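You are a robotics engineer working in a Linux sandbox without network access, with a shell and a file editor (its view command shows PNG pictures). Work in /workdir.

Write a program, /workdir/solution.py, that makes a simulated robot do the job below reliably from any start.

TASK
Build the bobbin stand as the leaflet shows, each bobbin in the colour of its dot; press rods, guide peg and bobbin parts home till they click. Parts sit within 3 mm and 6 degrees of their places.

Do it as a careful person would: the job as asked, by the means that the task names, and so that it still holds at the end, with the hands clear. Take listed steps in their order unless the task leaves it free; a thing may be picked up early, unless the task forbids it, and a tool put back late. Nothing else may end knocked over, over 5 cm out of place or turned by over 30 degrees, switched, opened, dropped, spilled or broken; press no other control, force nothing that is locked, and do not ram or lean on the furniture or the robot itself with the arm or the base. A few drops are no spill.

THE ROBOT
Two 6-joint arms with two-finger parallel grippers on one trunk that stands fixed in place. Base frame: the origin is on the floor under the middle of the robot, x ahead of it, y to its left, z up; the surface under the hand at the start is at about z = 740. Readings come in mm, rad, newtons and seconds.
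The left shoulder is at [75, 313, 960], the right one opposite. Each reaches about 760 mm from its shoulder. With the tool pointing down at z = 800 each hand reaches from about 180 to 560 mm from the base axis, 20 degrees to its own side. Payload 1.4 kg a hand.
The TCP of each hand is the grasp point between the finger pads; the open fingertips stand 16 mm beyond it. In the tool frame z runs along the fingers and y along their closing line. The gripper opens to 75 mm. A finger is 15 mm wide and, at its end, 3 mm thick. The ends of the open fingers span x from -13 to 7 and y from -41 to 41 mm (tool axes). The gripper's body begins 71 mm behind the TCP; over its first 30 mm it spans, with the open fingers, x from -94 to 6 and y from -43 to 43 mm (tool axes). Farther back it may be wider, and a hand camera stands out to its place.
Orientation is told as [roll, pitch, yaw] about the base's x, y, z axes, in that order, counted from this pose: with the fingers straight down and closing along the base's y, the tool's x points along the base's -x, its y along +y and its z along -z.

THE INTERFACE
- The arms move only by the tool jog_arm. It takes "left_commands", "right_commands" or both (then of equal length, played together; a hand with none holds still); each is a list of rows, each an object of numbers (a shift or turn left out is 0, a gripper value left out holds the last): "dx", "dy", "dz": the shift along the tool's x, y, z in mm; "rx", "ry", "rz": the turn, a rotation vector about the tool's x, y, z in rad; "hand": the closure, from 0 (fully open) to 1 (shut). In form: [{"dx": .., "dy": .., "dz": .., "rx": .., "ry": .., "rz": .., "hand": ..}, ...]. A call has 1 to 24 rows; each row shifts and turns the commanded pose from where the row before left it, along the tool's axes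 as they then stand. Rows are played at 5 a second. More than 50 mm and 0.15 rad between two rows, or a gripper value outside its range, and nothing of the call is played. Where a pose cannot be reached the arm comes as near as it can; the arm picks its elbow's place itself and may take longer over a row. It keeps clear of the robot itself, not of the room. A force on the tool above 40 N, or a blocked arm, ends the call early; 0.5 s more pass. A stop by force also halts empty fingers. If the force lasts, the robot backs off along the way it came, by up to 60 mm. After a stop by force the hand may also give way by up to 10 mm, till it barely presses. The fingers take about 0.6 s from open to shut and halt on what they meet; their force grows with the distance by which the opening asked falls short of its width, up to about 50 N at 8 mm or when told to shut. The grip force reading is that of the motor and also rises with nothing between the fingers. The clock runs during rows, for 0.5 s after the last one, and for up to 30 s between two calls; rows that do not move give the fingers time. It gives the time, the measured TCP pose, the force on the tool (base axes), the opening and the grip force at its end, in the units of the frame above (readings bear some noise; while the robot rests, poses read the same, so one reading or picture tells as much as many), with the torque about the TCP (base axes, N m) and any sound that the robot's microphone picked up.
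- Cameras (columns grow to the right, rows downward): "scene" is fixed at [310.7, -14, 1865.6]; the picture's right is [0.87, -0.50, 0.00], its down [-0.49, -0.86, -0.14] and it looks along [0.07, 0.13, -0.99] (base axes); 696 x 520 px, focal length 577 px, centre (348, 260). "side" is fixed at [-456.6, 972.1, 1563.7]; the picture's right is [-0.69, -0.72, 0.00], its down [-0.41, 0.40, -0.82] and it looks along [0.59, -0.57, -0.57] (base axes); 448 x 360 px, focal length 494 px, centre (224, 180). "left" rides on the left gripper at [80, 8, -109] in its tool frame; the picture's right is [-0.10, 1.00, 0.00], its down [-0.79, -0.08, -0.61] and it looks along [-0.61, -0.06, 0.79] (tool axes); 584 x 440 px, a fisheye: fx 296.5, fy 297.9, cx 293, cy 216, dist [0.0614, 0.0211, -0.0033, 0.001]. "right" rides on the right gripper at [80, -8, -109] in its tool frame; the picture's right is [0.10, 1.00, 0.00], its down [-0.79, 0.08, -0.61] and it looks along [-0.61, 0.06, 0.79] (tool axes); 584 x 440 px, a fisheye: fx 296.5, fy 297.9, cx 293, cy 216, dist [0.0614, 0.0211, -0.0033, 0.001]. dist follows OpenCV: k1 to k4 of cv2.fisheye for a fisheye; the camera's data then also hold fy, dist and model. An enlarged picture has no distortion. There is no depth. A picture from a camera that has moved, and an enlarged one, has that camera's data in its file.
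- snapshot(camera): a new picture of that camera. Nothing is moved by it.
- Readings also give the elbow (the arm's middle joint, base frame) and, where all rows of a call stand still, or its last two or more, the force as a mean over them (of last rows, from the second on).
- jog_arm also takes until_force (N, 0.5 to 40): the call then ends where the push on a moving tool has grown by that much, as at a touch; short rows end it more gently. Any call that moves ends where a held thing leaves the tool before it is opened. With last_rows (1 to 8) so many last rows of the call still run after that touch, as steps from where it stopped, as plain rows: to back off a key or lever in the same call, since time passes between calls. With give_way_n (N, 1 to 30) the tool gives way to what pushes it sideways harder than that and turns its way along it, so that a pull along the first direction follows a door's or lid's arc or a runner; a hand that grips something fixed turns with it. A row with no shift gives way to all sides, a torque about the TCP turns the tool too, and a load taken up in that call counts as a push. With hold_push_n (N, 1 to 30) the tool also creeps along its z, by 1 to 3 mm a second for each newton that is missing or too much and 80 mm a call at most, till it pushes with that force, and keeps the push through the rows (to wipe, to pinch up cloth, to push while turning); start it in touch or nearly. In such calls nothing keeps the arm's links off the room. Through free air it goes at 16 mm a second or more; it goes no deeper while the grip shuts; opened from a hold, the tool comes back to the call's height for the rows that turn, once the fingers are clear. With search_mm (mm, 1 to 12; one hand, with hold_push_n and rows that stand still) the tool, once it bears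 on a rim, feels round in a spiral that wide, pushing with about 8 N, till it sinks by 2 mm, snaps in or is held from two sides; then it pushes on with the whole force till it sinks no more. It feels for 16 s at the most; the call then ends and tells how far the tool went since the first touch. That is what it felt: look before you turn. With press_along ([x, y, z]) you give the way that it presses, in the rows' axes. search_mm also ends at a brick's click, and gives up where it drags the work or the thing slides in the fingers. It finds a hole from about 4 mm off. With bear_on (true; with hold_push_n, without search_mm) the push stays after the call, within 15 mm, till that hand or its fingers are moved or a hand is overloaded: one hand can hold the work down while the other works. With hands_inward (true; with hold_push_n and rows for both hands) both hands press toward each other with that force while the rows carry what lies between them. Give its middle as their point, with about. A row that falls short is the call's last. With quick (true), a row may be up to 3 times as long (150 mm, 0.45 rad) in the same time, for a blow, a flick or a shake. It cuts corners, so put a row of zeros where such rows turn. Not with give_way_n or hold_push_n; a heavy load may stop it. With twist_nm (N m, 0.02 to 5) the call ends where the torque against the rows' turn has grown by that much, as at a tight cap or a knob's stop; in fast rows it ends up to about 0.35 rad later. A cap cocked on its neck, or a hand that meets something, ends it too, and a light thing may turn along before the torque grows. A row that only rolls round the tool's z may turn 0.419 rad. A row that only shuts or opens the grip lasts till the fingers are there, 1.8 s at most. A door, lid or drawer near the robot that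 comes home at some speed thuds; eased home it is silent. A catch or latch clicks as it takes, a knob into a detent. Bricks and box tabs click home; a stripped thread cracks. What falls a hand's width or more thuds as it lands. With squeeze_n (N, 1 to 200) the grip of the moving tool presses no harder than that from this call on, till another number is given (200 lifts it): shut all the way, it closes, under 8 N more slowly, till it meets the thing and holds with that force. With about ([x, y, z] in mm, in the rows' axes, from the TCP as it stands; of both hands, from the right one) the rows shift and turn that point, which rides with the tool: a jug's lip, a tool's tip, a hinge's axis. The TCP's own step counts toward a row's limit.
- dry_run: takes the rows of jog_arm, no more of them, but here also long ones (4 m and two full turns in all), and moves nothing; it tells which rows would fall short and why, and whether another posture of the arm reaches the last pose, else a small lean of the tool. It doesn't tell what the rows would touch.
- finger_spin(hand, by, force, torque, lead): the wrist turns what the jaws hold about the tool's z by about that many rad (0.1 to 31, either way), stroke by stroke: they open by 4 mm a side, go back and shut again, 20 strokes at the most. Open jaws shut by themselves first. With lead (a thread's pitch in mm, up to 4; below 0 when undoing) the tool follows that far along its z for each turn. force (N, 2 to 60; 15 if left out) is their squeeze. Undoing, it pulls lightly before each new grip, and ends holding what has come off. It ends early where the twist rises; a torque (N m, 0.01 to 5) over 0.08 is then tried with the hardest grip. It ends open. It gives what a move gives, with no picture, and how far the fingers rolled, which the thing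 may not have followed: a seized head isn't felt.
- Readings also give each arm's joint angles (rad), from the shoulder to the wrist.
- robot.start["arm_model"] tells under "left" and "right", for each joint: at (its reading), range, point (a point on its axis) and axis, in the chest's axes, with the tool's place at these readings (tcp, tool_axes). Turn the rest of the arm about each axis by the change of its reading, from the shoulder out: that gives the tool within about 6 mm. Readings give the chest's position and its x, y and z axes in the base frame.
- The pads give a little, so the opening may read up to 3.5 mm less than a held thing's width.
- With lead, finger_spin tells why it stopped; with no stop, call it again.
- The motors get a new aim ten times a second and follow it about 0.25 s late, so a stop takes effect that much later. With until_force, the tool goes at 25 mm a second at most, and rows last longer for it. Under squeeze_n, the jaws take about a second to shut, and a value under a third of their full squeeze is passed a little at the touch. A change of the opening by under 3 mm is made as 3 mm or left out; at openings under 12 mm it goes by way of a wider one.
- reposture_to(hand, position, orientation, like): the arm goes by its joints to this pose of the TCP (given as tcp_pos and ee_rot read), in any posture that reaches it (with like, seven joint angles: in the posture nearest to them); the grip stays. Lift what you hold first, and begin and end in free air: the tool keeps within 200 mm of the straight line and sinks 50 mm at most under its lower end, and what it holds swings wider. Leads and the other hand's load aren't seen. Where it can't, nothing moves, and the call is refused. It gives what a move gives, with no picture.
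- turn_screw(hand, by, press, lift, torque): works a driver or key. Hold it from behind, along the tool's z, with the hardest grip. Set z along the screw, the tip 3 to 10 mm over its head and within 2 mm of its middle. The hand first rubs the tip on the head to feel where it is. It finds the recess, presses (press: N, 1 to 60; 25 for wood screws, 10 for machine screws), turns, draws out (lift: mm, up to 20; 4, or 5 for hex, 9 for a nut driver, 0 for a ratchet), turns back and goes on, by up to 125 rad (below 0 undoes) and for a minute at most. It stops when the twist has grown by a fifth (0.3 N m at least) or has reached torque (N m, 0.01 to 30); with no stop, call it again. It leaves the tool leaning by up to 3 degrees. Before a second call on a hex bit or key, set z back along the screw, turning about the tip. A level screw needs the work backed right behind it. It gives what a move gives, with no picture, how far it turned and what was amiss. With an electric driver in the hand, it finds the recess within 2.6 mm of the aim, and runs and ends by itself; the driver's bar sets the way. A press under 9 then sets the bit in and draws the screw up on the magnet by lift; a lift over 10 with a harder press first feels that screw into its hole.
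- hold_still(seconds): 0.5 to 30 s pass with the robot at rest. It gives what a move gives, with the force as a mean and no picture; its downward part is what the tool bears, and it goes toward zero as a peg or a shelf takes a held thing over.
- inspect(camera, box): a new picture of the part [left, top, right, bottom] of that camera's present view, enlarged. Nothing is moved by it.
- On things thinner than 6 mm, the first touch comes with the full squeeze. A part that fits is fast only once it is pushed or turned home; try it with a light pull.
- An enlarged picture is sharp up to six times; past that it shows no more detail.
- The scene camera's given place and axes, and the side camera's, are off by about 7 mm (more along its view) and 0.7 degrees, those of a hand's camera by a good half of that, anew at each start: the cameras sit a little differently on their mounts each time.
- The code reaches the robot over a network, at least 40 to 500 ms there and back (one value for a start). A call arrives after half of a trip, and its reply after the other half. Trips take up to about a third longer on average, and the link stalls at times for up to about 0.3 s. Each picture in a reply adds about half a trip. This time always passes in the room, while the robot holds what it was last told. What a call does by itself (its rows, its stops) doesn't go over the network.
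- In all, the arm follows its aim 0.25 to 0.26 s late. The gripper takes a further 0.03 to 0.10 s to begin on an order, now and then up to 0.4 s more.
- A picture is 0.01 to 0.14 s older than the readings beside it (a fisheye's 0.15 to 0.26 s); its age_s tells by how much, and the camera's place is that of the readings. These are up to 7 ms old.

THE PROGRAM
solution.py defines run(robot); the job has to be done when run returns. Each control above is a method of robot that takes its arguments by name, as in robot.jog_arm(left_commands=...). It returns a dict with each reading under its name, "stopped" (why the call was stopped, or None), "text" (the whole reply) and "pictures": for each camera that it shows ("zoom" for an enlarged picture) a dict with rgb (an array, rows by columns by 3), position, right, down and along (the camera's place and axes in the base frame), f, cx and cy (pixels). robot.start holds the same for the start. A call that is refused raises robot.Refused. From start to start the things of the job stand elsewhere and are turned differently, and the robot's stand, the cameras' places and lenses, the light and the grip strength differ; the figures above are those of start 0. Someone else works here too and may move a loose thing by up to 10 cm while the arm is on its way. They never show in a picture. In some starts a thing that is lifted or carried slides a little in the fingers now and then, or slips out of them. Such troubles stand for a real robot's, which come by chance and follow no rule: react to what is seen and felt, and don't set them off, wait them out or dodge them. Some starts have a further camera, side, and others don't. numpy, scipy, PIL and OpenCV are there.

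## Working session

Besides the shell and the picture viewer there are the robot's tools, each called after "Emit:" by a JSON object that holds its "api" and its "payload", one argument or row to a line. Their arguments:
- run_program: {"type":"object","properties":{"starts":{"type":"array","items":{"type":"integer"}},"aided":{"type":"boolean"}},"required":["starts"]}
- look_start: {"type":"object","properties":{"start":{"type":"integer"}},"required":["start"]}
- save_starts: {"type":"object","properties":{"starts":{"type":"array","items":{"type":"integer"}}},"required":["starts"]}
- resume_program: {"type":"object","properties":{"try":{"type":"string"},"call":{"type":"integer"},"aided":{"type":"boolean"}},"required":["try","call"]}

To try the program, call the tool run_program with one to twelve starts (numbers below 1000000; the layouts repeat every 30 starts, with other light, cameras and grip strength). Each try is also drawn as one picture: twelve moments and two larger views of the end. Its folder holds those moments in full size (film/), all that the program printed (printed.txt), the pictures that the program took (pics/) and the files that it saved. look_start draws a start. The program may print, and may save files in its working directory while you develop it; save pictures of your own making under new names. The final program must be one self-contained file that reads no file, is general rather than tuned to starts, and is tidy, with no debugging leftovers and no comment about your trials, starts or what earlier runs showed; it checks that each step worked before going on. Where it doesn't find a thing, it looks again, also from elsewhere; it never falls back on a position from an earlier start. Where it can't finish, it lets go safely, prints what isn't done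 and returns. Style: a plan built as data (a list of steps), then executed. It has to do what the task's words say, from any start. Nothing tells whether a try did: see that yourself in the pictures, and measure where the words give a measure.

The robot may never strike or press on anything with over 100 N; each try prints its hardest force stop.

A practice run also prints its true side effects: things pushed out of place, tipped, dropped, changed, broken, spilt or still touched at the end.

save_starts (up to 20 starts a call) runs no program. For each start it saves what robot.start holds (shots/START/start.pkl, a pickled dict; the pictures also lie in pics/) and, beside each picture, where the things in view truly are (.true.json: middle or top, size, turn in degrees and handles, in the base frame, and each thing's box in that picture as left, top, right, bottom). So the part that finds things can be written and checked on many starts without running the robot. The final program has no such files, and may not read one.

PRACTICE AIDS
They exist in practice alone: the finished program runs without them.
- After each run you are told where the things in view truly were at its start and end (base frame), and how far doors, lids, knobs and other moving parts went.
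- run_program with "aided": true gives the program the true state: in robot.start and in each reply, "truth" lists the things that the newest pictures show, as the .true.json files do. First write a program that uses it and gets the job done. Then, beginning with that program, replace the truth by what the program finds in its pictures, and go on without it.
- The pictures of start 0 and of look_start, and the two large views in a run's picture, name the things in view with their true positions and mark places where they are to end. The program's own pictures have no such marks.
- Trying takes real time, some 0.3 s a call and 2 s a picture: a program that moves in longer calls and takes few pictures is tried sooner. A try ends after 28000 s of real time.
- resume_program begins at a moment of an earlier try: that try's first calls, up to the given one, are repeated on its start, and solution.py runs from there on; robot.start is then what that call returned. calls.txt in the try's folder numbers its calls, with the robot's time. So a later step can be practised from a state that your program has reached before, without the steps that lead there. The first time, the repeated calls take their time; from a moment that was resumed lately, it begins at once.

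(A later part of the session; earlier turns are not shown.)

```bash
cd /workdir && cat src/a_geometry.py src/f_arm.py
```

```text
"""Builds the bobbin stand. Lengths are in mm, angles in rad, poses are 4x4 matrices."""
import contextlib
import copy
import functools
import itertools
from collections import namedtuple

import cv2
import numpy as np
from scipy.spatial import ConvexHull
from scipy.spatial.distance import cdist
from scipy.spatial.transform import Rotation

# ------------------------------------------------------------------ geometry

EX, EY, UP = np.eye(3)
TABLE, TRAY, PLANK_TOP = 740.0, 746.0, 770.0
norm = np.linalg.norm


def unit(v):
    v = np.asarray(v, float)
    return v / np.maximum(norm(v, axis=-1, keepdims=True), 1e-12)


def rot(vector):
    return cv2.Rodrigues(np.asarray(vector, float))[0]


def pose(rotation=np.eye(3), position=(0, 0, 0)):
    T = np.eye(4)
    T[:3, :3], T[:3, 3] = rotation, position
    return T


def shift(x, y, z):
    return pose(position=(x, y, z))


def flat(x, y, z, yaw):
    return pose(rot(UP * yaw), (x, y, z))


def inv(T):
    return pose(T[:3, :3].T, -T[:3, :3].T @ T[:3, 3])


def twist(v):
    return pose(rot(v[3:]), v[:3])


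def untwist(T):
    return np.r_[T[:3, 3], Rotation.from_matrix(T[:3, :3]).as_rotvec()]


def apply(T, points):
    return np.asarray(points, float) @ T[:3, :3].T + T[:3, 3]


def orthogonal(matrix):
    u, _, v = np.linalg.svd(matrix)
    return u @ v


def angle(a, b):
    return np.arctan2(norm(np.cross(a, b)), np.dot(a, b))


def swing(a, b):
    """The smallest rotation that takes direction a to direction b."""
    return rot(unit(np.cross(a, b)) * angle(a, b))


def heading(v):
    return np.arctan2(v[1], v[0])


def blend(A, B, part):
    turn = untwist(B @ inv(A))[3:]
    return pose(rot(turn * part) @ A[:3, :3], A[:3, 3] + (B[:3, 3] - A[:3, 3]) * part)


# ---------------------------------------------------------------- kinematics

SIDES = {"left": 1, "right": -1}
LOW = np.array([-2.583, -1.536, 0.035, -1.536, 0.035, -2.059])
HIGH = np.array([3.019, 2.059, 3.054, 1.536, 3.107, 2.059])
UPPER_ARM, FOREARM, KINK, WRIST, HAND, HAND_OFFSET = 264.0, 252.24, 0.24019, 74.0, 166.3, 44.0
STIFFNESS = np.array([80.0, 80, 80, 10, 10, 10])
FRICTION = np.array([1.8, 5.0, 2.5, 2.0, 2.2, 2.2]) / 1000
FINGERS_DOWN = np.diag([-1.0, 1.0, -1.0])


def column(side):
    return np.array([60.0, 300.0 * side, 960.0])


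def chain(side, q):
    """Shoulder, elbow, forearm's end and wrist, the six joint axes, and the tool's pose."""
    out = np.array([np.cos(q[0]), -side * np.sin(q[0]), 0])
    across = np.array([-out[1], out[0], 0])
    pitch = q[1] + q[2] + q[3]
    upper, fore, link, hinge = (np.sin(a) * out + np.cos(a) * UP
                                for a in (q[1], q[1] + q[2] - KINK, pitch, pitch - np.pi / 2))
    points = column(side) + np.cumsum([20 * out, UPPER_ARM * upper, FOREARM * fore, WRIST * link], 0)
    z = np.sin(q[4]) * link - side * np.cos(q[4]) * across
    y = np.sin(q[4]) * across + side * np.cos(q[4]) * link
    c, s = np.cos(q[5]), side * np.sin(q[5])
    x, y = -c * hinge - s * y, c * y - s * hinge
    axes = np.array([-side * UP, across, across, across, side * hinge, -side * z])
    return points, axes, pose(np.array([x, y, z]).T, points[3] + HAND * z + HAND_OFFSET * x)


def forward(side, q):
    return chain(side, q)[2]


def joints(side, T):
    """Joint angles for a tool pose or a stack of them; NaN where the arm is too short."""
    x, z = T[..., :3, 0], T[..., :3, 2]
    wrist = T[..., :3, 3] - HAND * z - HAND_OFFSET * x - column(side)
    turn = np.arctan2(wrist[..., 1], wrist[..., 0])
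    c, s = np.cos(turn), np.sin(turn)
    z_out, z_across = z[..., 0] * c + z[..., 1] * s, z[..., 1] * c - z[..., 0] * s
    x_out, x_across = x[..., 0] * c + x[..., 1] * s, x[..., 1] * c - x[..., 0] * s
    pitch = np.arctan2(z_out, z[..., 2]) % (2 * np.pi)
    level = np.hypot(z_out, z[..., 2])
    roll = np.arctan2(-side * x_across, level * (x_out * np.cos(pitch) - x[..., 2] * np.sin(pitch)))
    r = np.hypot(wrist[..., 0], wrist[..., 1]) - 20 - WRIST * np.sin(pitch)
    h = wrist[..., 2] - WRIST * np.cos(pitch)
    cosine = (r * r + h * h - UPPER_ARM ** 2 - FOREARM ** 2) / (2 * UPPER_ARM * FOREARM)
    bend = np.arccos(np.where(np.abs(cosine) < 1, cosine, np.nan))
    lift = np.arctan2(r, h) - np.arctan2(FOREARM * np.sin(bend), UPPER_ARM + FOREARM * np.cos(bend))
    return np.stack([-side * turn, lift, bend + KINK, pitch - lift - bend - KINK,
                     np.arctan2(level, -side * z_across), roll], -1)


def leeway(q):
    """How far (rad) a posture is from the joints' ends and from the stretched elbow."""
    room = np.minimum(np.minimum(q - LOW, HIGH - q).min(-1), q[..., 2] - KINK - 0.2)
    return np.nan_to_num(room, nan=-1.0)


def weight_torques(side, q):
    """The torque (N m) that the links' weight puts on each joint."""
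    (shoulder, elbow, fore, wrist), axes, T = chain(side, q)
    centres = np.array([(shoulder + elbow) / 2, (elbow + fore) / 2, (fore + wrist) / 2,
                        wrist + 20 * T[:3, 2], wrist + 70 * T[:3, 2] + 8 * T[:3, 0]])
    masses = np.triu(np.tile([1.3, 1.0, 0.45, 0.4, 0.7], (5, 1)))
    levers = masses @ centres - masses.sum(1)[:, None] * [shoulder, elbow, fore, wrist, wrist]
    return np.r_[0, 0.00981 * (levers[:, 0] * axes[1:, 1] - levers[:, 1] * axes[1:, 0])]


def push_torques(side, q, point, force):
    """The torque (N m) in each joint with which a point of the tool exerts a force (N)."""
    (shoulder, elbow, fore, wrist), axes, T = chain(side, q)
    pivots = np.array([column(side), shoulder, elbow, fore, wrist, wrist])
    return (axes * np.cross(apply(T, point) - pivots, force)).sum(1) / 1000


def tool_pose(position, yaw, tilt):
    """Fingers down, leaning by tilt toward the heading yaw; the camera rides behind them."""
    return pose(rot(UP * yaw) @ rot(-EY * tilt) @ FINGERS_DOWN, position)


# ---------------------------------------------------------------------- arms

UNFIXED = np.eye(4)


class Trouble(Exception):
    """A step did not work out; it may be tried again."""


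class Rig:
    """The robot with both arms, whose state follows every reply."""

    def __init__(self, robot):
        self.robot, self.clicks = robot, 0
        self.arms = [Arm(self, name) for name in SIDES]
        self.note(robot.start)

    def note(self, reply):
        for arm in self.arms:
            arm.read(reply)
        self.clicks += any(word in str(reply.get("heard")) for word in ("snap", "click"))
        self.reply = reply  #dev
        if reply.get("heard") or reply.get("stopped"): trace("!!", reply["time"], reply.get("heard"), reply["stopped"])  #dev
        return reply

    def call(self, tool, **arguments):
        try:
            return self.note(getattr(self.robot, tool)(**arguments))
        except self.robot.Refused as refusal:
            raise Trouble(f"{tool} was refused: {refusal}")

    def lens(self, name):
        view = View(self.robot.start["pictures"][name])
        view.mat = mat_tone(view)
        return view

    def look(self, name, lens, points=None):
        """A new view through the named camera's lens, enlarged on the points if there are any."""
        if points is None:
            picture = self.robot.snapshot(camera=name)["pictures"][name]
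        else:
            pixels = lens.project(points)
            half = np.minimum(max(np.ptp(pixels, axis=0).max() / 2 + 12, 50), lens.size / 2)
            middle = np.clip((pixels.min(0) + pixels.max(0)) / 2, half, lens.size - half)
            box = [int(v) for v in (*(middle - half), *(middle + half))]
            picture = self.robot.inspect(camera=name, box=box)["pictures"]["zoom"]
        return View(picture, lens.camera, [arm.body() for arm in self.arms], lens.mat)


class Arm:
    """An arm and its camera. tool is the tool's true pose, with what the last look found amiss (fix) put right."""

    def __init__(self, rig, name):
        self.rig, self.name, self.side = rig, name, SIDES[name]
        self.q, self.way, self.fix, self.held, self.load = None, 0.0, UNFIXED, None, None
        self.lens = rig.lens(name)
        self.model = ArmModel(self.side, inv(self.told(rig.robot.start)) @ self.lens.camera)

    def told(self, reply):
        turn = Rotation.from_euler("xyz", reply[f"{self.name}_ee_rot"]).as_matrix()
        return pose(turn @ FINGERS_DOWN, reply[f"{self.name}_tcp_pos"])

    def read(self, reply):
        q = joints(self.side, self.told(reply))
        if np.isnan(q).any():
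            q = np.delete(reply[f"{self.name}_joint angles"], 2)
        before, self.q, self.width = self.q, q, reply[f"{self.name}_grip_width"]
        self.force = np.array(reply.get(f"{self.name}_mean force", reply[f"{self.name}_ft_force"]))  #dev
        if before is None:
            self.forget_aim()
        else:
            self.way = np.clip(self.way + (q[0] - before[0]) / 0.0015, -1, 1)
            self.update()

    def update(self, fix=None):
        self.fix = self.fix if fix is None else fix
        flex = self.model.sag * STIFFNESS * (self.wish + self.lead - self.q)
        self.tool = self.fix @ self.model.tool(self.q - flex, self.way)

    @property
    def other(self):
        return self.rig.arms[self is self.rig.arms[0]]

    def body(self):
        return Body(gripper_shape(round(self.width)), self.tool)

    def bulk(self):
        """The arm's links and what the hand holds, as bodies."""
        links = [Body(Shape().hull((axis[:, None] + BALL).reshape(-1, 3)), np.eye(4)) for axis in self.model.links(self.q)]
        return links + ([Body(self.load.shape, self.tool @ self.load.pose)] if self.load else [])

    def look(self, points=None):
        self.lens.camera = self.tool @ self.model.mount
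        return self.rig.look(self.name, self.lens, points)

    def jog(self, rows, **options):
        """Plays rows; after a stop the robot aims at where the tool then is."""
        for first in range(0, len(rows), 24):
            reply = self.rig.call("jog_arm", **{f"{self.name}_commands": rows[first:first + 24]}, **options)
            if reply["stopped"] or any("reach" in key for key in reply):
                self.forget_aim()
                break
        return reply

    def forget_aim(self):
        self.aim, self.wish, self.lead, self.trim = forward(self.side, self.q), self.q, np.zeros(6), np.zeros(6)
        self.update()

    def rows(self, postures):
        """Rows through the postures, in which each joint's aim leads by as much as its friction holds it back."""
        rows = []
        for q in np.array(postures) + self.trim:
            self.lead = np.clip(self.lead + 1.5 * (q - self.wish), -FRICTION, FRICTION)
            aim = forward(self.side, q + self.lead)
            rows.append(dict(zip(("dx", "dy", "dz", "rx", "ry", "rz"), untwist(inv(self.aim) @ aim).tolist())))
            self.aim, self.wish = aim, q
        return rows

    def posture(self, T):
        q = self.model.readings(inv(self.fix) @ T, self.way)
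        if leeway(q) < -0.15:
            raise Trouble(f"the {self.name} arm cannot reach there")
        return q

    def follow(self, path, speed=44):
        """Goes through a list of postures, starting and ending gently."""
        fine = np.vstack([between(self.side, a, b, speed / 4, speed / 1400) for a, b in zip(path, path[1:])])
        marks, last, self.fix = [0], len(fine) - 1, UNFIXED
        while marks[-1] < last:
            marks.append(marks[-1] + int(np.clip(min(marks[-1] + 2, (last - marks[-1]) / 2), 1, 4)))
        return self.jog(self.rows(fine[marks]) + [{}])

    def straight(self, *tools, step=15, rest=0, **options):
        """Moves the tool along straight lines through the given poses."""
        postures = []
        for A, B in zip((self.fix @ self.model.tool(self.wish - self.trim, self.way), *tools), tools):
            change = untwist(inv(A) @ B)
            count = int(max(norm(change[:3]) / step, norm(change[3:]) / 0.08)) + 1
            postures += [self.posture(blend(A, B, (i + 1) / count)) for i in range(count)]
        return self.jog(self.rows(postures) + [{}] * rest, **options)

    def settle(self, T, mm, points=np.zeros((1, 3)), tries=6):
        """Goes to the pose T and corrects the aim until points that ride with the tool are in place."""
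        for _ in range(tries):
            check(self.straight(T))
            miss = inv(self.tool) @ T
            off = norm(apply(miss, points) - points, axis=1).max()
            trace("settle", deg(untwist(miss)), off)  #dev
            if off < mm and norm(untwist(miss)[3:]) < 0.015 * mm:
                return
            self.trim = np.clip(self.trim + 0.4 * (self.posture(T) - self.q), -0.02, 0.02)
        if off > mm + 3:
            self.trim = np.zeros(6)
            raise Trouble(f"something is in the way of the {self.name} hand")

    def push(self, T, point, *forces):
        """Holds the pose T while a point of the tool exerts one force after another."""
        q, aims = self.posture(T), [self.wish - self.trim]
        for force in np.array(forces) @ T[:3, :3] @ forward(self.side, q)[:3, :3].T:
            strain = push_torques(self.side, q, point, force) * (1 / STIFFNESS + self.model.sag)
            aims += [*between(self.side, aims[-1], q + strain, 8, 0.04)]
            aims.append(aims[-1])
        return self.jog(self.rows(aims[1:]) + [{}])

    def open(self, width):
        """Sets the fingers to an opening; 0 grips."""
        return self.jog([{"hand": float(np.clip(1 - width / 75, 0, 1))}, {}])


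def check(reply):
    if reply["stopped"]:
        raise Trouble(f"a move was stopped: {reply['stopped']}")
```

```bash
cd /workdir && cat src/i_bench.py
```

```text
# ----------------------------------------------------------------- the bench

Tray = namedtuple("Tray", "shape template middle wall kinds")
TRAYS = {"left": Tray(DISC_TRAY, RIM_TEMPLATE, (415, 405), 290, (WHORL_KIND, END_KIND)),
         "right": Tray(CORE_TRAY, RACK_TEMPLATE, (390, -290), -245, (PEG_KIND, ROD_KIND, CORE_KIND, RAIL_KIND))}
PLANK_FEATURES = np.array([*ROD_HOLES, *DOTS, PEG_HOLE, *(PLANK.corners[PLANK.corners[:, 2] == 0])])
ON_TABLE = spread((6, 6, 0.1), (0.02, 0.02, 3))
ABOVE_ALL = 905.0
PEG_BODY = 37.0


class Part(Body):
    """A part to be fitted. While it is lost, its pose is the last one known, if any."""

    def __init__(self, kind, colour, at=None):
        super().__init__(kind.shape, at, pivot=kind.middle)
        self.kind, self.colour, self.lost, self.seated, self.views = kind, colour, at is None, False, []

    def __str__(self):
        return f"{self.colour or ''} {self.kind.name}".strip()

    @property
    def middle(self):
        return apply(self.pose, self.kind.middle)


def around(points, reach):
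    points = np.atleast_2d(points)[:, :2]
    return np.array([points.min(0) - reach, points.max(0) + reach])


def still(bodies):
    """Copies of bodies that only hide things."""
    return [Body(b.shape, b.pose) for b in bodies]


class Bench:
    """What is known of the table, and the moves and looks that keep it known."""

    def __init__(self, rig, parts):
        self.rig, self.arms, self.parts, self.scene = rig, rig.arms, parts, rig.lens("scene")
        self.plank, self.fixtures = None, {"stand": Body(STAND, np.eye(4))}
        left, right = (arm.tool[1, 3] for arm in self.arms)
        self.walls = {"right": min(-425, right - 70), "left": max(600, left + 70)}

    def standing(self, *without):
        """All things on the table but the given ones and those in a hand."""
        without = [None, *without, *(arm.held for arm in self.arms)]
        return [b for b in (self.plank, *self.fixtures.values(), *self.parts) if b not in without and b.pose is not None]

    def built(self):
        return [part for part in self.parts if part.seated]

    def loose(self):
        return [part for part in self.parts if not part.seated and all(part is not arm.held for arm in self.arms)]

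    def clutter(self, *without, beside=None):
        points = [apply(b.pose, b.shape.skin) for b in self.standing(*without)]
        if beside:
            points.append(arm_points(beside.model, beside.tool, beside.width))
            if beside.load:
                points.append(apply(beside.tool @ beside.load.pose, beside.load.shape.skin))
        floor = TRAY if TRAYS.keys() <= self.fixtures.keys() else ABOVE_ALL
        return Clutter(np.vstack(points), sorted(self.walls.values()), floor)

    def support(self, x, y):
        """The height of the surface at a spot."""
        tops = [(self.plank, (135, 60), PLANK_TOP)] + [(self.fixtures.get(name), (130, 170), TRAY) for name in TRAYS]
        return next((z for body, size, z in tops if body and (np.abs(apply(inv(body.pose), (x, y, z))[:2]) < size).all()), TABLE)

    def rests(self, part, clear_of=None):
        """Poses in which a part could be set down, on free spots that are handy for both arms."""
        points = self.clutter(part).points
        spots = patch(150, 400, 16, 41, (450, 50))
        spots = spots[spots[:, 1] > self.walls["right"] + 120]
        room = cdist(spots, points[points[:, 2] < 950, :2]).min(1)
        effort = np.max([norm(spots - column(side)[:2], axis=1) for side in SIDES.values()], 0) - 3 * np.minimum(room, 80)
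        effort[room < 30] = np.inf
        if clear_of:
            effort[norm(spots - clear_of.middle[:2], axis=1) < 170] = np.inf
        for _ in range(12):
            if np.isinf(effort).all():
                return
            x, y = spots[effort.argmin()]
            effort[norm(spots - (x, y), axis=1) < 70] = np.inf
            for lie in LIES[part.kind]:
                for yaw in lie.yaws[::len(lie.yaws) // 9 + 1]:
                    at = flat(x, y, self.support(x, y), yaw) @ lie.pose
                    if part.shape.gap(apply(inv(at), points), 12) >= 12:
                        yield at

    def planner(self, part, absent=(), holder=None):
        """A planner for all holds of a part, or for the one that a holder has on it."""
        holds = [(holder, Grasp(holder.load.pose, holder.width + 1, 0))] if holder else itertools.product(self.arms, part.kind.grasps)
        return Planner(self.clutter(part, *absent), part.kind, list(holds), self.support)

    def blockers(self, part):
        """A small set of loose parts without which a part could be taken."""
        near = [p for p in self.loose() if p is not part and not p.lost and norm(p.middle - part.middle) < 220]
        near.sort(key=lambda p: -norm(p.middle[:2] - part.middle[:2]))

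        def ease(absent):
            planner = self.planner(part, absent)
            return planner.ease(planner.stances(part.pose))

        enough = ease(near) - 2.5
        for other in list(near):
            if ease([p for p in near if p is not other]) > enough:
                near.remove(other)
        return near[::-1] if np.isfinite(enough) else []

    # Moving about

    def way_to(self, arm, T, margin):
        return self.clutter(beside=arm.other).route(arm.model, arm.q, arm.posture(T), arm.width, arm.load, margin)

    def make_room(self, arm, *tools):
        """Parks the other arm if it is near one of the tool's poses."""
        other = arm.other
        crowded, alone = (Clutter(points, (-np.inf, np.inf), 0)
                          for points in (arm_points(other.model, other.tool, other.width), np.zeros((0, 3))))
        if any(crowded.slack(arm.model, T, 75, arm.load, 14) < alone.slack(arm.model, T, 75, arm.load, 14) for T in tools):
            self.park(other)

    def travel(self, arm, T, make_way=True):
        """Takes the tool through free air to the pose T."""
        if make_way:
            self.make_room(arm, T)
        for margin in (20, 12, 6):
            path = self.way_to(arm, T, margin)
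            if path:
                return check(arm.follow(path))
            if make_way:
                self.park(arm.other)
        raise Trouble(f"there is no free way for the {arm.name} arm")

    def park(self, arm):
        T = tool_pose((310, 310 * arm.side, 1010), 0, 0.45)
        if norm(arm.tool[:3, 3] - T[:3, 3]) > 25:
            self.travel(arm, T, make_way=False)

    def overlook(self, arm, spots):
        """Pictures of spots on the table, each from as steeply above as the arm can get."""
        views = []
        for x, y in spots:
            target, clutter = np.array([x, y, TRAY]), self.clutter(beside=arm.other)
            clutter.floor = ABOVE_ALL
            tools = viewpoints(arm, target, (260, 400), (40, 90), 2000)
            sight = target - (tools @ arm.model.mount)[:, :3, 3]
            effort = np.abs(arm.model.rough(tools) - arm.q).max(1)
            for T in tools[np.argsort(norm(sight[:, :2], axis=1) + 0.5 * norm(sight, axis=1) + 40 * effort)]:
                if clutter.slack(arm.model, T, arm.width, enough=20) >= 20:
                    self.travel(arm, T)
                    views.append(arm.look())
                    break
        return views

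    def watch(self, arm, points, passes):
        """Puts the hand where it sees the points beside the other hand, which is at the first of the poses it passes."""
        holder, middle = arm.other, points.mean(0)
        tools = np.r_[[arm.tool], viewpoints(arm, middle, (170, 420), (10, 55), 12000)]
        sight = middle - (tools @ arm.model.mount)[:, :3, 3]
        hopes = 2 * np.abs(unit(sight[:, :2]) @ unit(holder.tool[:2, 1])) - norm(sight, axis=1) / 300 - np.abs(unit(sight)[:, 2])
        hopes[0] += 0.4
        clutter = self.clutter(beside=holder)
        clutter.points = np.vstack([clutter.points, *(arm_points(holder.model, T, 60) for T in passes)])
        covers = [Body(gripper_shape(round(holder.width)), passes[0]), *self.standing()]
        features, good = apply(self.plank.pose, PLANK_FEATURES), []
        for i in np.argsort(-np.nan_to_num(hopes, nan=-9)):
            if len(good) >= 60 or len(good) >= 4 and sorted(good)[-4][0] > hopes[i]:
                break
            if clutter.slack(arm.model, tools[i], arm.width, enough=20) >= (20 if i else 12):
                hidden = 1 - in_sight(arm, tools[i], points, covers).mean()
                good.append((hopes[i] - 3 * hidden - 0.1 * max(8 - in_sight(arm, tools[i], features).sum(), 0), i))
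        for hope, i in sorted(good, reverse=True)[:6]:
            trace("watch", hope, i, tools[i][:3, 3])  #dev
            path = i and self.way_to(arm, tools[i], 14)
            if path:
                check(arm.follow(path))
            if path or i == 0:
                return

    # The plank, and the arms' errors

    def align_plank(self, view, near, latitude=ON_TABLE, covers=()):
        """The plank with its edges laid on those in a view, starting from the pose near."""
        plank = Body(PLANK, near, latitude)
        built = [Body(p.shape, near @ inv(self.plank.pose) @ p.pose) for p in self.built()]
        align([view], [plank, *built, *covers], reaches=(14, 5, 3, 2), search=True)
        trace("plank", plank.match, plank.seen)  #dev
        return plank

    def spot_plank(self, view, region, latitude=ON_TABLE):
        """The plank as a view shows it somewhere in the region, or None."""
        hits = Survey([view]).search(PLANK_TEMPLATE, degrees(0, 360, 4), region)
        found = [(score, self.align_plank(view, flat(x, y, PLANK_TOP, yaw), latitude))
                 for score, x, y, yaw in hits if score >= hits[0][0] - 0.15]
        score, plank = max(found, key=lambda hit: hit[0] + hit[1].match)
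        trace("  spotted", score, plank.match, plank.seen)  #dev
        return plank if plank.seen > 60 and plank.match > (0.6 if score > 0.55 else 0.72) else None

    def find_plank(self):
        """Looks for the plank from above, moving the arms aside if it is not seen in its place; tells whether it has moved."""
        nearest_first = sorted(self.arms, key=lambda arm: abs(arm.tool[1, 3]))
        for arm in (None, *nearest_first):
            if arm:
                self.park(arm)
            view = self.rig.look("scene", self.scene)
            plank = self.plank and self.align_plank(view, self.plank.pose, covers=sum((a.bulk() for a in self.arms), []))
            if plank and plank.match > 0.65 and plank.seen > 90:
                break
        else:
            plank = self.spot_plank(view, [(180, -280), (700, 380)])
        if not plank:
            raise Trouble("the plank is not to be seen")
        self.plank = self.plank or Body(PLANK, plank.pose)
        move = plank.pose @ inv(self.plank.pose)
        features = apply(self.plank.pose, PLANK_FEATURES)
        trace("  plank moved by", norm(apply(move, features) - features, axis=1).max())  #dev
        if norm(apply(move, features) - features, axis=1).max() < 4:
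            return False
        for body in (self.plank, *self.built()):
            body.pose = move @ body.pose
        return True

    def find_leaflet(self):
        x0, y0 = self.plank.pose[:2, 3]
        survey = Survey([self.rig.look("scene", self.scene)])
        score, x, y, yaw = survey.search(LEAFLET_TEMPLATE, degrees(-24, 25, 3), [(x0 + 140, -250), (900, 400)], 1)[0]
        self.fixtures["leaflet"] = Body(LEAFLET, flat(x - 5, y, TABLE, yaw) if score > 0.5 else shift(x0 + 165, y0, TABLE))

    def fit_mount(self, arm):
        """Finds how the camera sits on the hand from the fingers' edges in its picture; tells how well."""
        view = arm.look()
        fingers, view.riders = Body(finger_outline(arm.width), arm.tool, spread(3, 0.5)), []
        align([view], [fingers], reaches=(20, 6, 3, 2), search=True)
        trace("mount", arm.name, fingers.match, deg(untwist(inv(arm.tool) @ fingers.pose)))  #dev
        return fingers.match, inv(fingers.pose) @ view.camera

    def calibrate(self, arm, count=8):
        """Learns the arm's errors by looking at the plank from unlike postures."""
        self.park(arm.other)
        self.find_plank()
        arm.model.looks, mounts = [], []
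        features = apply(self.plank.pose, PLANK_FEATURES)
        tools = viewpoints(arm, self.plank.pose[:3, 3], (240, 400), (25, 88))
        postures = arm.model.rough(tools) * (1.5, 1.5, 1.5, 1, 1, 0.7)
        novelty = 99 - np.abs(tools[:, 2, 3] - 1000) / 100
        clutter = self.clutter(beside=arm.other)
        while len(arm.model.looks) < count:
            i = novelty.argmax()
            if novelty[i] <= 0 or len(mounts) > len(arm.model.looks) + 4:
                raise Trouble(f"the {arm.name} hand cannot make out the plank")
            novelty[i] = 0
            if in_sight(arm, tools[i], features).sum() < 9 or clutter.slack(arm.model, tools[i], 75, enough=25) < 25:
                continue
            novelty = np.minimum(novelty, norm(postures - postures[i], axis=1))
            self.travel(arm, tools[i])
            mounts.append(self.fit_mount(arm))
            arm.model.mount = max(mounts, key=lambda m: m[0])[1]
            view = arm.look()
            seen = self.spot_plank(view, around(self.plank.pose[:3, 3], 70), spread(8, 3))
            if seen:
                arm.model.learn(arm.q, arm.way, view.camera, seen)
                misfit = arm.model.solve(self.plank.pose)
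                trace("calibrate", arm.name, deg(untwist(inv(self.plank.pose) @ seen.pose)), misfit)  #dev
                arm.update()
        if self.find_plank():
            raise Trouble("the plank has moved")
        self.fixtures["stand"].pose = shift(*np.mean([a.model.values[:2] for a in self.arms if a.model.looks], 0), 0)

    # The trays and the loose parts

    def survey(self, arm, spots=(), sought=(), guesses=()):
        """Finds the tray on an arm's side with its parts, and looks for the sought parts at further spots too."""
        tray, yaws = TRAYS[arm.name], degrees(0, 360, 2)
        covers = [b for b in (self.fixtures["stand"], self.fixtures["leaflet"], self.plank)]
        self.park(arm.other)
        arm.open(75)
        views = self.overlook(arm, [*spots, tray.middle])
        _, x, y, _ = Survey(views, covers).search(tray.template, yaws, around(tray.middle, 170), 1)[0]
        views += self.overlook(arm, np.add([(-100, 100), (-100, -100), (80, -100), (80, 100)], (x, y)))
        score, x, y, yaw = Survey(views, covers).search(tray.template, yaws, around(tray.middle, 220), 1)[0]
        found = Body(tray.shape, flat(x, y, TABLE, yaw), spread((4, 4, 0.5), (0.1, 0.1, 1.5)))
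        fit(views, found, covers)
        trace("tray", score, found.match, x, y, np.degrees(yaw))  #dev
        if score < 0.4 or found.match < 0.5:
            raise Trouble(f"the {arm.name} tray is not to be seen")
        self.fixtures[arm.name], self.walls[arm.name] = Body(tray.shape, found.pose), y + tray.wall
        region = around([(x - 130, y - 130), (x + 130, y + 130), *spots], 170)
        if tray.shape is CORE_TRAY:
            guesses = [*guesses, *(Part(ROD_KIND, None, found.pose @ shift(*hole)) for hole in RACK_HOLES)]
        parts = [p for p in self.loose() if p in sought or p.kind in tray.kinds
                 and (p.lost or ((p.middle[:2] > region[0]) & (p.middle[:2] < region[1])).all())]
        self.recognise(views, region, parts, guesses)
        for part in parts:
            if part.kind is PEG_KIND and not part.lost:
                self.examine(arm, part)

    def recognise(self, views, region, parts, guesses):
        """Gives each of the parts the best place in the region at which its colours and edges show."""
        covers = still([*self.fixtures.values(), *self.built()])
        survey, scored = Survey(views, covers), [(1.0, guess) for guess in guesses]
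        for kind, colour in dict.fromkeys((p.kind, p.colour) for p in parts):
            for lie in LIES[kind]:
                for score, x, y, yaw in survey.search(lie.template, lie.yaws, region, 3, colour):
                    turns = (0, np.pi) if kind is PEG_KIND else (0,)
                    scored += [(score, Part(kind, colour, flat(x, y, self.support(x, y), yaw + turn) @ lie.pose))
                               for turn in turns if score > 0.5]
        for _, guess in scored:
            guess.spread = spread((4, 4, 3), 10 if guess.kind is PEG_KIND else 2 if guess.kind is ROD_KIND else 5)
            fit(views, guess, covers)
        for part in parts:
            part.lost = True
        for score, guess in sorted(scored, key=lambda s: -s[0] - s[1].match):
            part = next((p for p in parts if p.lost and str(p) == str(guess)), None)
            taken = any(norm(p.middle - guess.middle) < 22 for p in self.parts if not p.lost)
            trace("  guess", str(guess), score, guess.match, guess.middle, "taken" if taken else "" if part else "spare")  #dev
            if part and not taken and guess.match > 0.45:
                part.pose, part.lost, part.views = guess.pose, False, []
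        show("survey", views, [*(Body(p.shape, p.pose, 1) for p in parts if not p.lost), *covers])  #dev

    def hunt(self, part, guesses):
        """Looks for a lost part near where it last was, then all over the table."""
        near = next(t.middle for t in TRAYS.values() if part.kind in t.kinds) if part.pose is None else part.middle[:2]
        arms = sorted(self.arms, key=lambda arm: norm(near - column(arm.side)[:2]))
        rounds = [(arms[0], ring(70, near, 3))]
        rounds += [(arm, patch(150, 230, 3, 3, (400, 220 * arm.side))) for arm in arms]
        for arm, spots in rounds:
            self.survey(arm, spots, [part], copy.deepcopy(guesses))
            if not part.lost:
                return
        raise Trouble(f"the {part} is not to be found")

    def examine(self, arm, peg):
        """Tells from a close look from above which end of the lying peg is which."""
        views = self.overlook(arm, [peg.middle[:2]])
        views += [arm.look(peg.middle + patch(45, 45, 2, 2) @ np.eye(2, 3)) for _ in views]
        reverse = shift(0, 0, 2 * PEG_BODY) @ pose(rot(EX * np.pi))
        probes = [Body(PEG, peg.pose @ turn, spread(4, 8), peg.kind.middle) for turn in (np.eye(4), reverse)]
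        for probe, view in itertools.product(probes, views):
            align([view], [probe, *still(self.standing(peg))], reaches=(16, 6, 3), search=True)
        best = max(probes, key=lambda probe: probe.match)
        trace("examine", *(p.match for p in probes), deg(untwist(inv(peg.pose) @ best.pose)))  #dev
        show("examine", views[1:], [best])  #dev
        peg.pose, peg.lost = best.pose, best.match < 0.45

    def sharpen(self, arm, part, mm, turn):
        """Corrects the pose of a part from an enlarged picture."""
        view = arm.look(apply(part.pose, part.shape.corners))
        probe = Body(part.shape, part.pose, spread(mm, turn), part.kind.middle)
        bodies, older = [probe, *still(self.standing(part))], part.views[-2:]
        align([view], bodies, reaches=(24, 8, 3), search=True)
        match = probe.match
        align([view, *older], bodies, [([v], spread(0.8, 0.2)) for v in older], reaches=(8, 3, 2))
        trace("sharpen", str(part), match, probe.match, probe.seen, deg(untwist(inv(part.pose) @ probe.pose)))  #dev
        show("sharpen", [view], bodies)  #dev
        if match < 0.4:
            raise Trouble(f"the {part} is not where it was")
        part.pose = probe.pose
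        part.views.append(view)

    def look_round(self, arm, part):
        """Finds a part again from nearby, and makes sure that the loose parts around it have stayed in place."""
        view = arm.look()
        probe = Body(part.shape, part.pose, spread((6, 6, 2.5), 6), part.kind.middle)
        align([view], [probe, *still(self.standing(part))], reaches=(24, 8, 3), search=True)
        trace("round", probe.match, probe.seen, probe.pose[:3, 3] - part.pose[:3, 3])  #dev
        part.pose = probe.pose
        for other in self.loose():
            if other is not part and not other.lost and norm(other.middle - part.middle) < 180:
                probe = Body(other.shape, other.pose, spread(3, 2), other.kind.middle)
                align([view], [probe, *still(self.standing(other))], reaches=(12, 4, 2), search=True)
                trace("  neighbour", str(other), probe.match, probe.seen)  #dev
                if probe.seen > 40 and probe.match < 0.3:
                    other.lost = True
                    raise Trouble(f"the {other} is not where it was")

    def measure(self, part, at, focus):
        """Aligns both hands' cameras with the stand, and a part that is near the pose at with both."""
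        groups = {arm: [arm.look(), arm.look(focus)] for arm in self.arms}
        stand = [Body(b.shape, b.pose, FIXED) for b in (self.plank, *self.built())]
        probe = Body(part.shape, at, None, part.kind.middle)
        for arm, group in groups.items():
            told, latitude = group[0].camera, spread(2.5, 0.5) if arm.fix is UNFIXED else spread(1, 0.25)
            align(group[:1], [*stand, probe], [(group, latitude)], reaches=(14 if arm.fix is UNFIXED else 6, 4), search=True)
            change = untwist(inv(told) @ group[0].camera)
            if change @ np.linalg.solve(latitude, change) > 20:
                trace("  implausible", arm.name, deg(change))  #dev
                group[0].camera = group[1].camera = told
            if arm.held:
                probe.pose = group[0].camera @ inv(told) @ at
        probe.spread, views = spread(1.5, 2), sum(groups.values(), [])
        align(views, [*stand, probe], [(group, spread(0.7, 0.15)) for group in groups.values()], reaches=(16, 6, 3, 2), search=True)
        trace("measure", probe.match, probe.seen, stand[0].match, stand[0].seen, *(deg(untwist(inv(a.tool) @ g[0].camera @ inv(a.model.mount))).round(1) for a, g in groups.items()))  #dev
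        show("measure", views, [*stand, probe])  #dev
        found = sum(b.match * b.seen for b in stand) > 0.35 * sum(b.seen for b in stand)
        for arm, group in groups.items():
            arm.update(group[0].camera @ inv(arm.tool @ arm.model.mount) @ arm.fix if found and probe.match > 0.45 else UNFIXED)
        if not found:
            raise Trouble("the stand is not where it was")
        return probe
```

```bash
cd /workdir && cat src/h_plan.py src/hh_lies.py src/e_room.py
```

```text
# ------------------------------------------------------- grasps and stances

ROD_TOP = 130.0
BACK_OFF, HOVER = 50.0, 30.0
Grasp = namedtuple("Grasp", "pose width merit")
Stance = namedtuple("Stance", "score tool opening")
Move = namedtuple("Move", "score arm grasp pick place target home")


class Kind:
    """A sort of part: its shape, how it may be held, and the turns that leave it unchanged.

    lift is how far it has to rise straight up from where it lies.
    """

    def __init__(self, name, shape, grasps, spins=36, two_ended=False, lift=16):
        self.name, self.shape, self.lift = name, shape, lift
        self.height = shape.corners[:, 2].max()
        self.middle = UP * self.height / 2
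        self.grasps = [g for g in grasps if PALM.gap(apply(g.pose, shape.skin), 9) > 5]
        turns = [flat(0, 0, 0, a) for a in np.arange(spins) * 2 * np.pi / spins]
        flipped = [pose(rot(EX * np.pi), 2 * self.middle) @ T for T in turns if two_ended]
        self.turns = np.array(turns + flipped)


def grasp(tilt, contact, at, width, merit):
    """The upright part's point at is held at the pads' point contact, the tool leaning by tilt degrees."""
    upright = pose(tool_pose((0, 0, 0), 0, np.radians(tilt))[:3, :3].T, contact)
    return Grasp(upright @ shift(*-np.asarray(at, float)), width, merit)


def end_grasps(length, contact, merit):
    """Grasps of a lying part between its two ends."""
    return [Grasp(pose(rot(EX * a), contact) @ shift(0, 0, -length / 2), length, merit) for a in (np.pi / 2, -np.pi / 2)]


def tip_drop(tilt, contact):
    """How far the fingertips reach below the contact point of a tool that leans by tilt degrees."""
    down = np.sin(np.radians(tilt)) * EX + np.cos(np.radians(tilt)) * UP
    return ((FINGER.corners - contact) @ down).max()


def boss_grasps(width):
    """Grasps of the boss on top of a disc, with the fingertips just above the disc."""
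    contacts = [(tilt, np.array([3.5 if tilt > 25 else 1.0, 0, 13])) for tilt in (-35, -25, -15, 0, 15, 25, 35, 42, 49, 55, 62)]
    return [grasp(tilt, c, UP * (19 + tip_drop(tilt, c)), width, -(tilt / 70) ** 2) for tilt, c in contacts]


TILTS = (-60, -50, -40, -25, -10, 10, 25, 35, 45, 55, 62, 70)
CROSSWISE = (-120, -105, -90, -75, 80, 90, 105, 120, 130, 140)
ROD_GRASPS = [grasp(t, (0, 0, 4), UP * h, 8, -h / 150 - ((t - 35) / 60) ** 2) for t in TILTS for h in (60, 80, 105, 130)]
ROD_GRASPS += [grasp(t, (x, 0, 13.5), UP * h, 8, -2) for h in (74, 110)
               for t, x in ((62, -3), (70, -3), (90, 1), (-75, 5), (-60, 5), (-50, 5))]
CORE_GRASPS = [grasp(t, (0, 0, 6), UP * h, 33, -((t - 20) / 90) ** 2 - h / 100) for t in TILTS for h in (35, 48)]
CORE_GRASPS += [grasp(t, (0, 0, z), UP * h, 33, -1 - (z + h) / 50) for t in (-75, 80, 90) for z in (6, 11) for h in (35, 56)]
CORE_GRASPS += end_grasps(70, (0, 0, 4), -3)[:1]
PEG_GRASPS = [grasp(t, c, UP * (h + tip_drop(t, c)), 18, merit) for t in TILTS for h, merit in ((16, 0), (44, -1))
              for c in [np.array([-4.0, 0, 8] if t > 0 else [1.0, 0, 11])]]
PEG_GRASPS += [grasp(t, (1 + 2 * (t > 110), 0, z), UP * h, 18, merit - (z - 11) / 4)
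               for t in CROSSWISE for z in (11, 13.5) for h, merit in ((21, 0), (54, -1))]
PEG_GRASPS += end_grasps(61, (1, 0, 10), -1.5) + end_grasps(61, (3, 0, 12), -2)
RAIL_GRASPS = [grasp(t, (1, 0, 8), (x, 0, 3 + tip_drop(t, (1, 0, 8))), 22, -(x / 70) ** 2 - (t / 70) ** 2)
               for t in (-35, -20, 0, 15, 30, 45, 55) for x in range(-88, 89, 22)]

PEG_KIND = Kind("guide peg", PEG, PEG_GRASPS)
ROD_KIND = Kind("rod", ROD, ROD_GRASPS, two_ended=True, lift=40)
WHORL_KIND = Kind("whorl", WHORL, boss_grasps(15.6))
CORE_KIND = Kind("core", CORE, CORE_GRASPS, two_ended=True)
END_KIND = Kind("end", END, boss_grasps(24.4), lift=22)
RAIL_KIND = Kind("rail", RAIL, RAIL_GRASPS, spins=2)


def stance(arm, clutter, kind, at, hold, rise):
    """The best way for an arm to hold a part that stands at the pose at and has to rise by rise, or None."""
    tools = at @ kind.turns @ inv(hold.pose)
    lean = np.abs(tools[:, 2, 1])
    lowest = (tools[:, 2, :3] @ fingers(FINGER.corners, hold.width).T).min(1) + tools[:, 2, 3]
    tools = tools[(lean < 0.6) & (lowest > clutter.floor)]
    if not len(tools):
        return None
    lifts = np.linspace(0, rise, int(rise / 25) + 2)
    paths = np.stack([shift(0, 0, up) @ tools for up in lifts] + [tools @ shift(0, 0, -BACK_OFF * k) for k in (0.5, 1)], 1)
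    postures = arm.model.rough(paths)
    room = leeway(postures).min(1)
    wring = np.nan_to_num((postures[:, 0, 4] - np.pi / 2) ** 2 + 0.3 * postures[:, 0, 5] ** 2)
    hopes = 6 * np.minimum(room - 0.35, 0) - 0.3 * wring - 8 * tools[:, 2, 1] ** 2
    best = None
    for i in sorted(np.flatnonzero(room > 0.06), key=lambda i: -hopes[i]):
        for spare, cost in ((24, 0), (14, 0.3), (8, 0.8)):
            if best and hopes[i] - cost <= best.score:
                break
            slack, opening = 6.0, min(hold.width + spare, 75)
            for k, T in enumerate(paths[i]):
                if slack > 0:
                    slack = clutter.slack(arm.model, T, hold.width if 0 < k < len(lifts) else opening, enough=slack, graze=9)
            score = hopes[i] - cost - 1.5 * (1 - slack / 6) ** 2
            if slack > 0 and (not best or score > best.score):
                best = Stance(score, tools[i], opening)
    return best


class Planner:
    """Finds how a part gets from where it lies to its seat, by way of a resting place if need be."""

    def __init__(self, clutter, kind, holds, support):
        self.clutter, self.kind, self.holds, self.support = clutter, kind, holds, support

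    def stances(self, at, rise=None, among=None):
        """The stance for each of the holds that has one with the part at a pose."""
        lowest = apply(at, self.kind.shape.corners)[:, 2].min()
        self.clutter.floor = min(self.support(*apply(at, self.kind.middle)[:2]), TRAY, lowest)
        found = {i: stance(self.holds[i][0], self.clutter, self.kind, at, self.holds[i][1], rise or self.kind.lift)
                 for i in (range(len(self.holds)) if among is None else among)}
        return {i: s for i, s in found.items() if s}

    def ease(self, stances):
        return max((s.score + self.holds[i][1].merit for i, s in stances.items()), default=-np.inf)

    def move(self, picks, places, target, home):
        moves = [Move(self.holds[i][1].merit + picks[i].score + places[i].score, *self.holds[i], picks[i], places[i], target, home)
                 for i in picks.keys() & places.keys()]
        return max(moves, key=lambda m: m.score, default=None)

    def direct(self, picks, target, rise=None):
        return self.move(picks, self.stances(target, rise, picks), target, rise is not None)

    def by_rest(self, picks, seat, rise, rests):
        """The move to the best resting place, scored with the move from there to the seat, or None."""
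        places, best = self.stances(seat, rise), None
        if not (picks and places):
            return None
        ideal = self.ease(picks) + self.ease(places)
        for count, rest in enumerate(rests):
            if best and best.score > ideal - 0.5 - count / 10:
                break
            first = self.direct(picks, rest)
            second = first and self.direct(places, rest)
            if second and (not best or first.score + second.score > best.score):
                best = first._replace(score=first.score + second.score)
        return best

    def first_move(self, picks, seat, rise, rests):
        """The first move on the best way to the seat, or None."""
        move = self.direct(picks, seat, rise)
        if move and move.score > -4.5:
            return move
        detour = self.by_rest(picks, seat, rise, rests)
        return detour if not move or detour and detour.score - 1 > move.score else move


def viewpoints(arm, target, distances, elevations, count=4000):
    """Tool poses within easy reach whose camera looks past the fingers at the target."""
    low, high = np.transpose([distances, np.radians(elevations), (-np.pi, np.pi), (0.08, 0.36), (-0.35, 0.35)])
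    distance, elevation, azimuth, above, aside = np.random.default_rng(0).uniform(low, high, (count, 5)).T
    sight = np.c_[np.cos(elevation) * np.cos(azimuth), np.cos(elevation) * np.sin(azimuth), -np.sin(elevation)]
    angles = np.c_[azimuth + aside, elevation + above - np.pi / 2]
    tools = np.tile(np.eye(4), (count, 1, 1))
    tools[:, :3, :3] = Rotation.from_euler("ZY", angles).as_matrix() @ FINGERS_DOWN
    tools[:, :3, 3] = target - sight * distance[:, None] - tools[:, :3, :3] @ arm.model.mount[:3, 3]
    return tools[leeway(arm.model.rough(tools)) > 0.2]


def in_sight(arm, T, points, bodies=()):
    """Which of the points the hand's camera sees with the tool at T."""
    camera = T @ arm.model.mount
    seen = arm.lens.shows(arm.lens.project(points, camera), 15)
    for body in (Body(gripper_shape(round(arm.width)), T), *bodies):
        if seen.any():
            seen &= ~body.hides(camera[:3, 3], points, 1.0)
    return seen


# ------------------------------------------------------ how loose parts rest

Lie = namedtuple("Lie", "pose yaws template")
ON_SIDE = pose(rot(EY * np.pi / 2))
HUB, DISC_FACE, AROUND_DISC = ring(8.5, n=8), ring(24), ring(37)
LIES = {
    WHORL_KIND: [Lie(np.eye(4), [0], [(None, 762, DISC_FACE, 1), (None, 762, AROUND_DISC, -0.8), ("white", 774, HUB, -0.7)])],
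    END_KIND: [Lie(np.eye(4), [0], [(None, 762, DISC_FACE, 0.6), (None, 762, AROUND_DISC, -0.8), ("white", 774, HUB, 0.5)])],
    CORE_KIND: [Lie(np.eye(4), [0], [(None, 805, ring(12.5), 1), (None, 805, ring(26), -1)]),
                Lie(shift(-35, 0, 16.5) @ ON_SIDE, degrees(0, 180, 7.5),
                    [(None, 762, np.r_[patch(22, 11, 5, 3), patch(31, 6, 2, 2)], 1), (None, 762, border(41, 23, 6, 3), -1)])],
    PEG_KIND: [Lie(shift(-30, 0, 9) @ ON_SIDE, degrees(0, 360, 10),
                   [("ivory", 756, np.r_[patch(4, 5, 2, 2, (-11, 0)), patch(3, 5, 2, 2, (23, 0)), patch(6, 2, 3, 2, (6, 0))], 1),
                    ("ivory", 756, border(31, 15, 7, 2, (5, 0)), -1)])],
    RAIL_KIND: [Lie(np.eye(4), degrees(0, 180, 2), [("beech", 762, patch(101, 7, 14, 2), 1), ("beech", 762, patch(95, 20, 10, 2), -0.6),
                                                    ("beech", 762, patch(113, 5, 2, 2), -0.4)])],
    ROD_KIND: [Lie(shift(-74, 0, 4) @ ON_SIDE, degrees(0, 180, 2), [("steel", 748, patch(70, 1.5, 14, 2), 1),
                                                                    ("steel", 748, border(84, 12, 10, 1), -1)])]}


# ---------------------------------------------------------------- collisions

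LINK_RADIUS = 42.0
BALL = LINK_RADIUS * unit([v for v in itertools.product((-1, 0, 1), repeat=3) if any(v)])
Load = namedtuple("Load", "shape pose")


def fingers(points, width):
    """Points of one finger, on both fingers at an opening."""
    return np.vstack([(points + (0, width / 2, 0)) * (1, sign, 1) for sign in (1, -1)])


def arm_points(model, T, width):
    """Points all over an arm, for the other arm to keep away from."""
    hand = apply(T, np.r_[PALM.skin[::6], fingers(FINGER.skin[::3], width)])
    links = np.vstack(model.links(np.nan_to_num(model.rough(T))))
    return np.r_[hand, (links[:, None] + BALL).reshape(-1, 3)]


class Clutter:
    """All that an arm must not touch: points on things, the floor under them and the walls."""

    def __init__(self, points, walls, floor=TRAY):
        self.points, self.walls, self.floor = points, walls, floor

    def slack(self, model, T, width, load=None, enough=8.0, least=0.0, graze=0.0):
        """The room (mm) left around the arm beyond its safety margins, told between least and enough.

        The fingertips are taken to be graze mm farther from the floor than they are.
        """
        q = model.rough(T)
        if leeway(q) < -0.1:
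            return -100.0
        upper, links = model.links(q)
        tips, palm = apply(T, fingers(FINGER.corners, width)), apply(T, PALM.corners)
        sideways = np.r_[tips[:, 1], palm[:, 1], links[:, 1] - LINK_RADIUS, links[:, 1] + LINK_RADIUS]
        local = apply(inv(T), self.points[norm(self.points - apply(T, (-10, 0, -90)), axis=1) < 150 + enough])
        slack = min(enough, tips[:, 2].min() + graze - self.floor, palm[:, 2].min() - self.floor - 4,
                    sideways.min() - self.walls[0], self.walls[1] - sideways.max(),
                    PALM.gap(apply(inv(T), upper), 99) - LINK_RADIUS - 5)
        if slack >= least:
            slack = PALM.gap(local, slack + 4) - 4
            local[:, 1] = np.abs(local[:, 1]) - width / 2
            slack = FINGER.gap(local, slack + 1) - 1
        reach = LINK_RADIUS + 8 + enough
        near = self.points[((self.points > links.min(0) - reach) & (self.points < links.max(0) + reach)).all(1)]
        if slack >= least and len(near):
            slack = min(slack, cdist(near, links).min() - LINK_RADIUS - 8)
        if slack >= least and load:
            at = T @ load.pose
            slack = min(load.shape.gap(apply(inv(at), self.points), slack),
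                        apply(at, load.shape.corners)[:, 2].min() - self.floor)
        return slack

    def route(self, model, start, goal, width, load, margin):
        """Postures from start to goal that keep margin mm of slack, or None."""
        ends = [model.tool(q) for q in (start, goal)]
        spare = [self.slack(model, T, width, load, margin, -50) for T in ends]

        def clear(a, b):
            path = between(model.side, a, b, 12, 0.06)
            for i in sorted(range(len(path)), key=lambda i: i % 5):
                T = model.tool(path[i])
                need = min(margin, *(s - 1 + 0.1 * norm(T[:3, 3] - end[:3, 3]) for s, end in zip(spare, ends)))
                if self.slack(model, T, width, load, margin, need) < need - 1e-6:
                    return False
            return True

        if clear(start, goal):
            return [start, goal]
        rng = np.random.default_rng(0)
        for scatter in np.linspace(0, 1, 80):
            stops = []
            for T in ends:
                away = rng.uniform(40, 200) * UP - rng.uniform(0, 100) * T[:3, 2] + scatter * rng.normal(0, 60, 3)
                stops.append(model.rough(shift(*away) @ T) + scatter * rng.normal(0, 0.15, 6))
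            for via in ([stops[0]], [stops[1]], stops):
                path = [start, *via, goal]
                if leeway(np.array(via)).min() > 0.05 and all(clear(a, b) for a, b in zip(path, path[1:])):
                    return path
        return None


def between(side, a, b, mm, turn):
    """Postures after a up to b, evenly spaced, in steps of the tool under mm and turn."""
    tools = [forward(side, q) for q in np.linspace(a, b, 7)]
    steps = np.array([untwist(inv(A) @ B) for A, B in zip(tools, tools[1:])])
    count = int(6 * max(norm(steps[:, :3], axis=1).max() / mm, norm(steps[:, 3:], axis=1).max() / turn)) + 1
    return np.linspace(a, b, count + 1)[1:]
```

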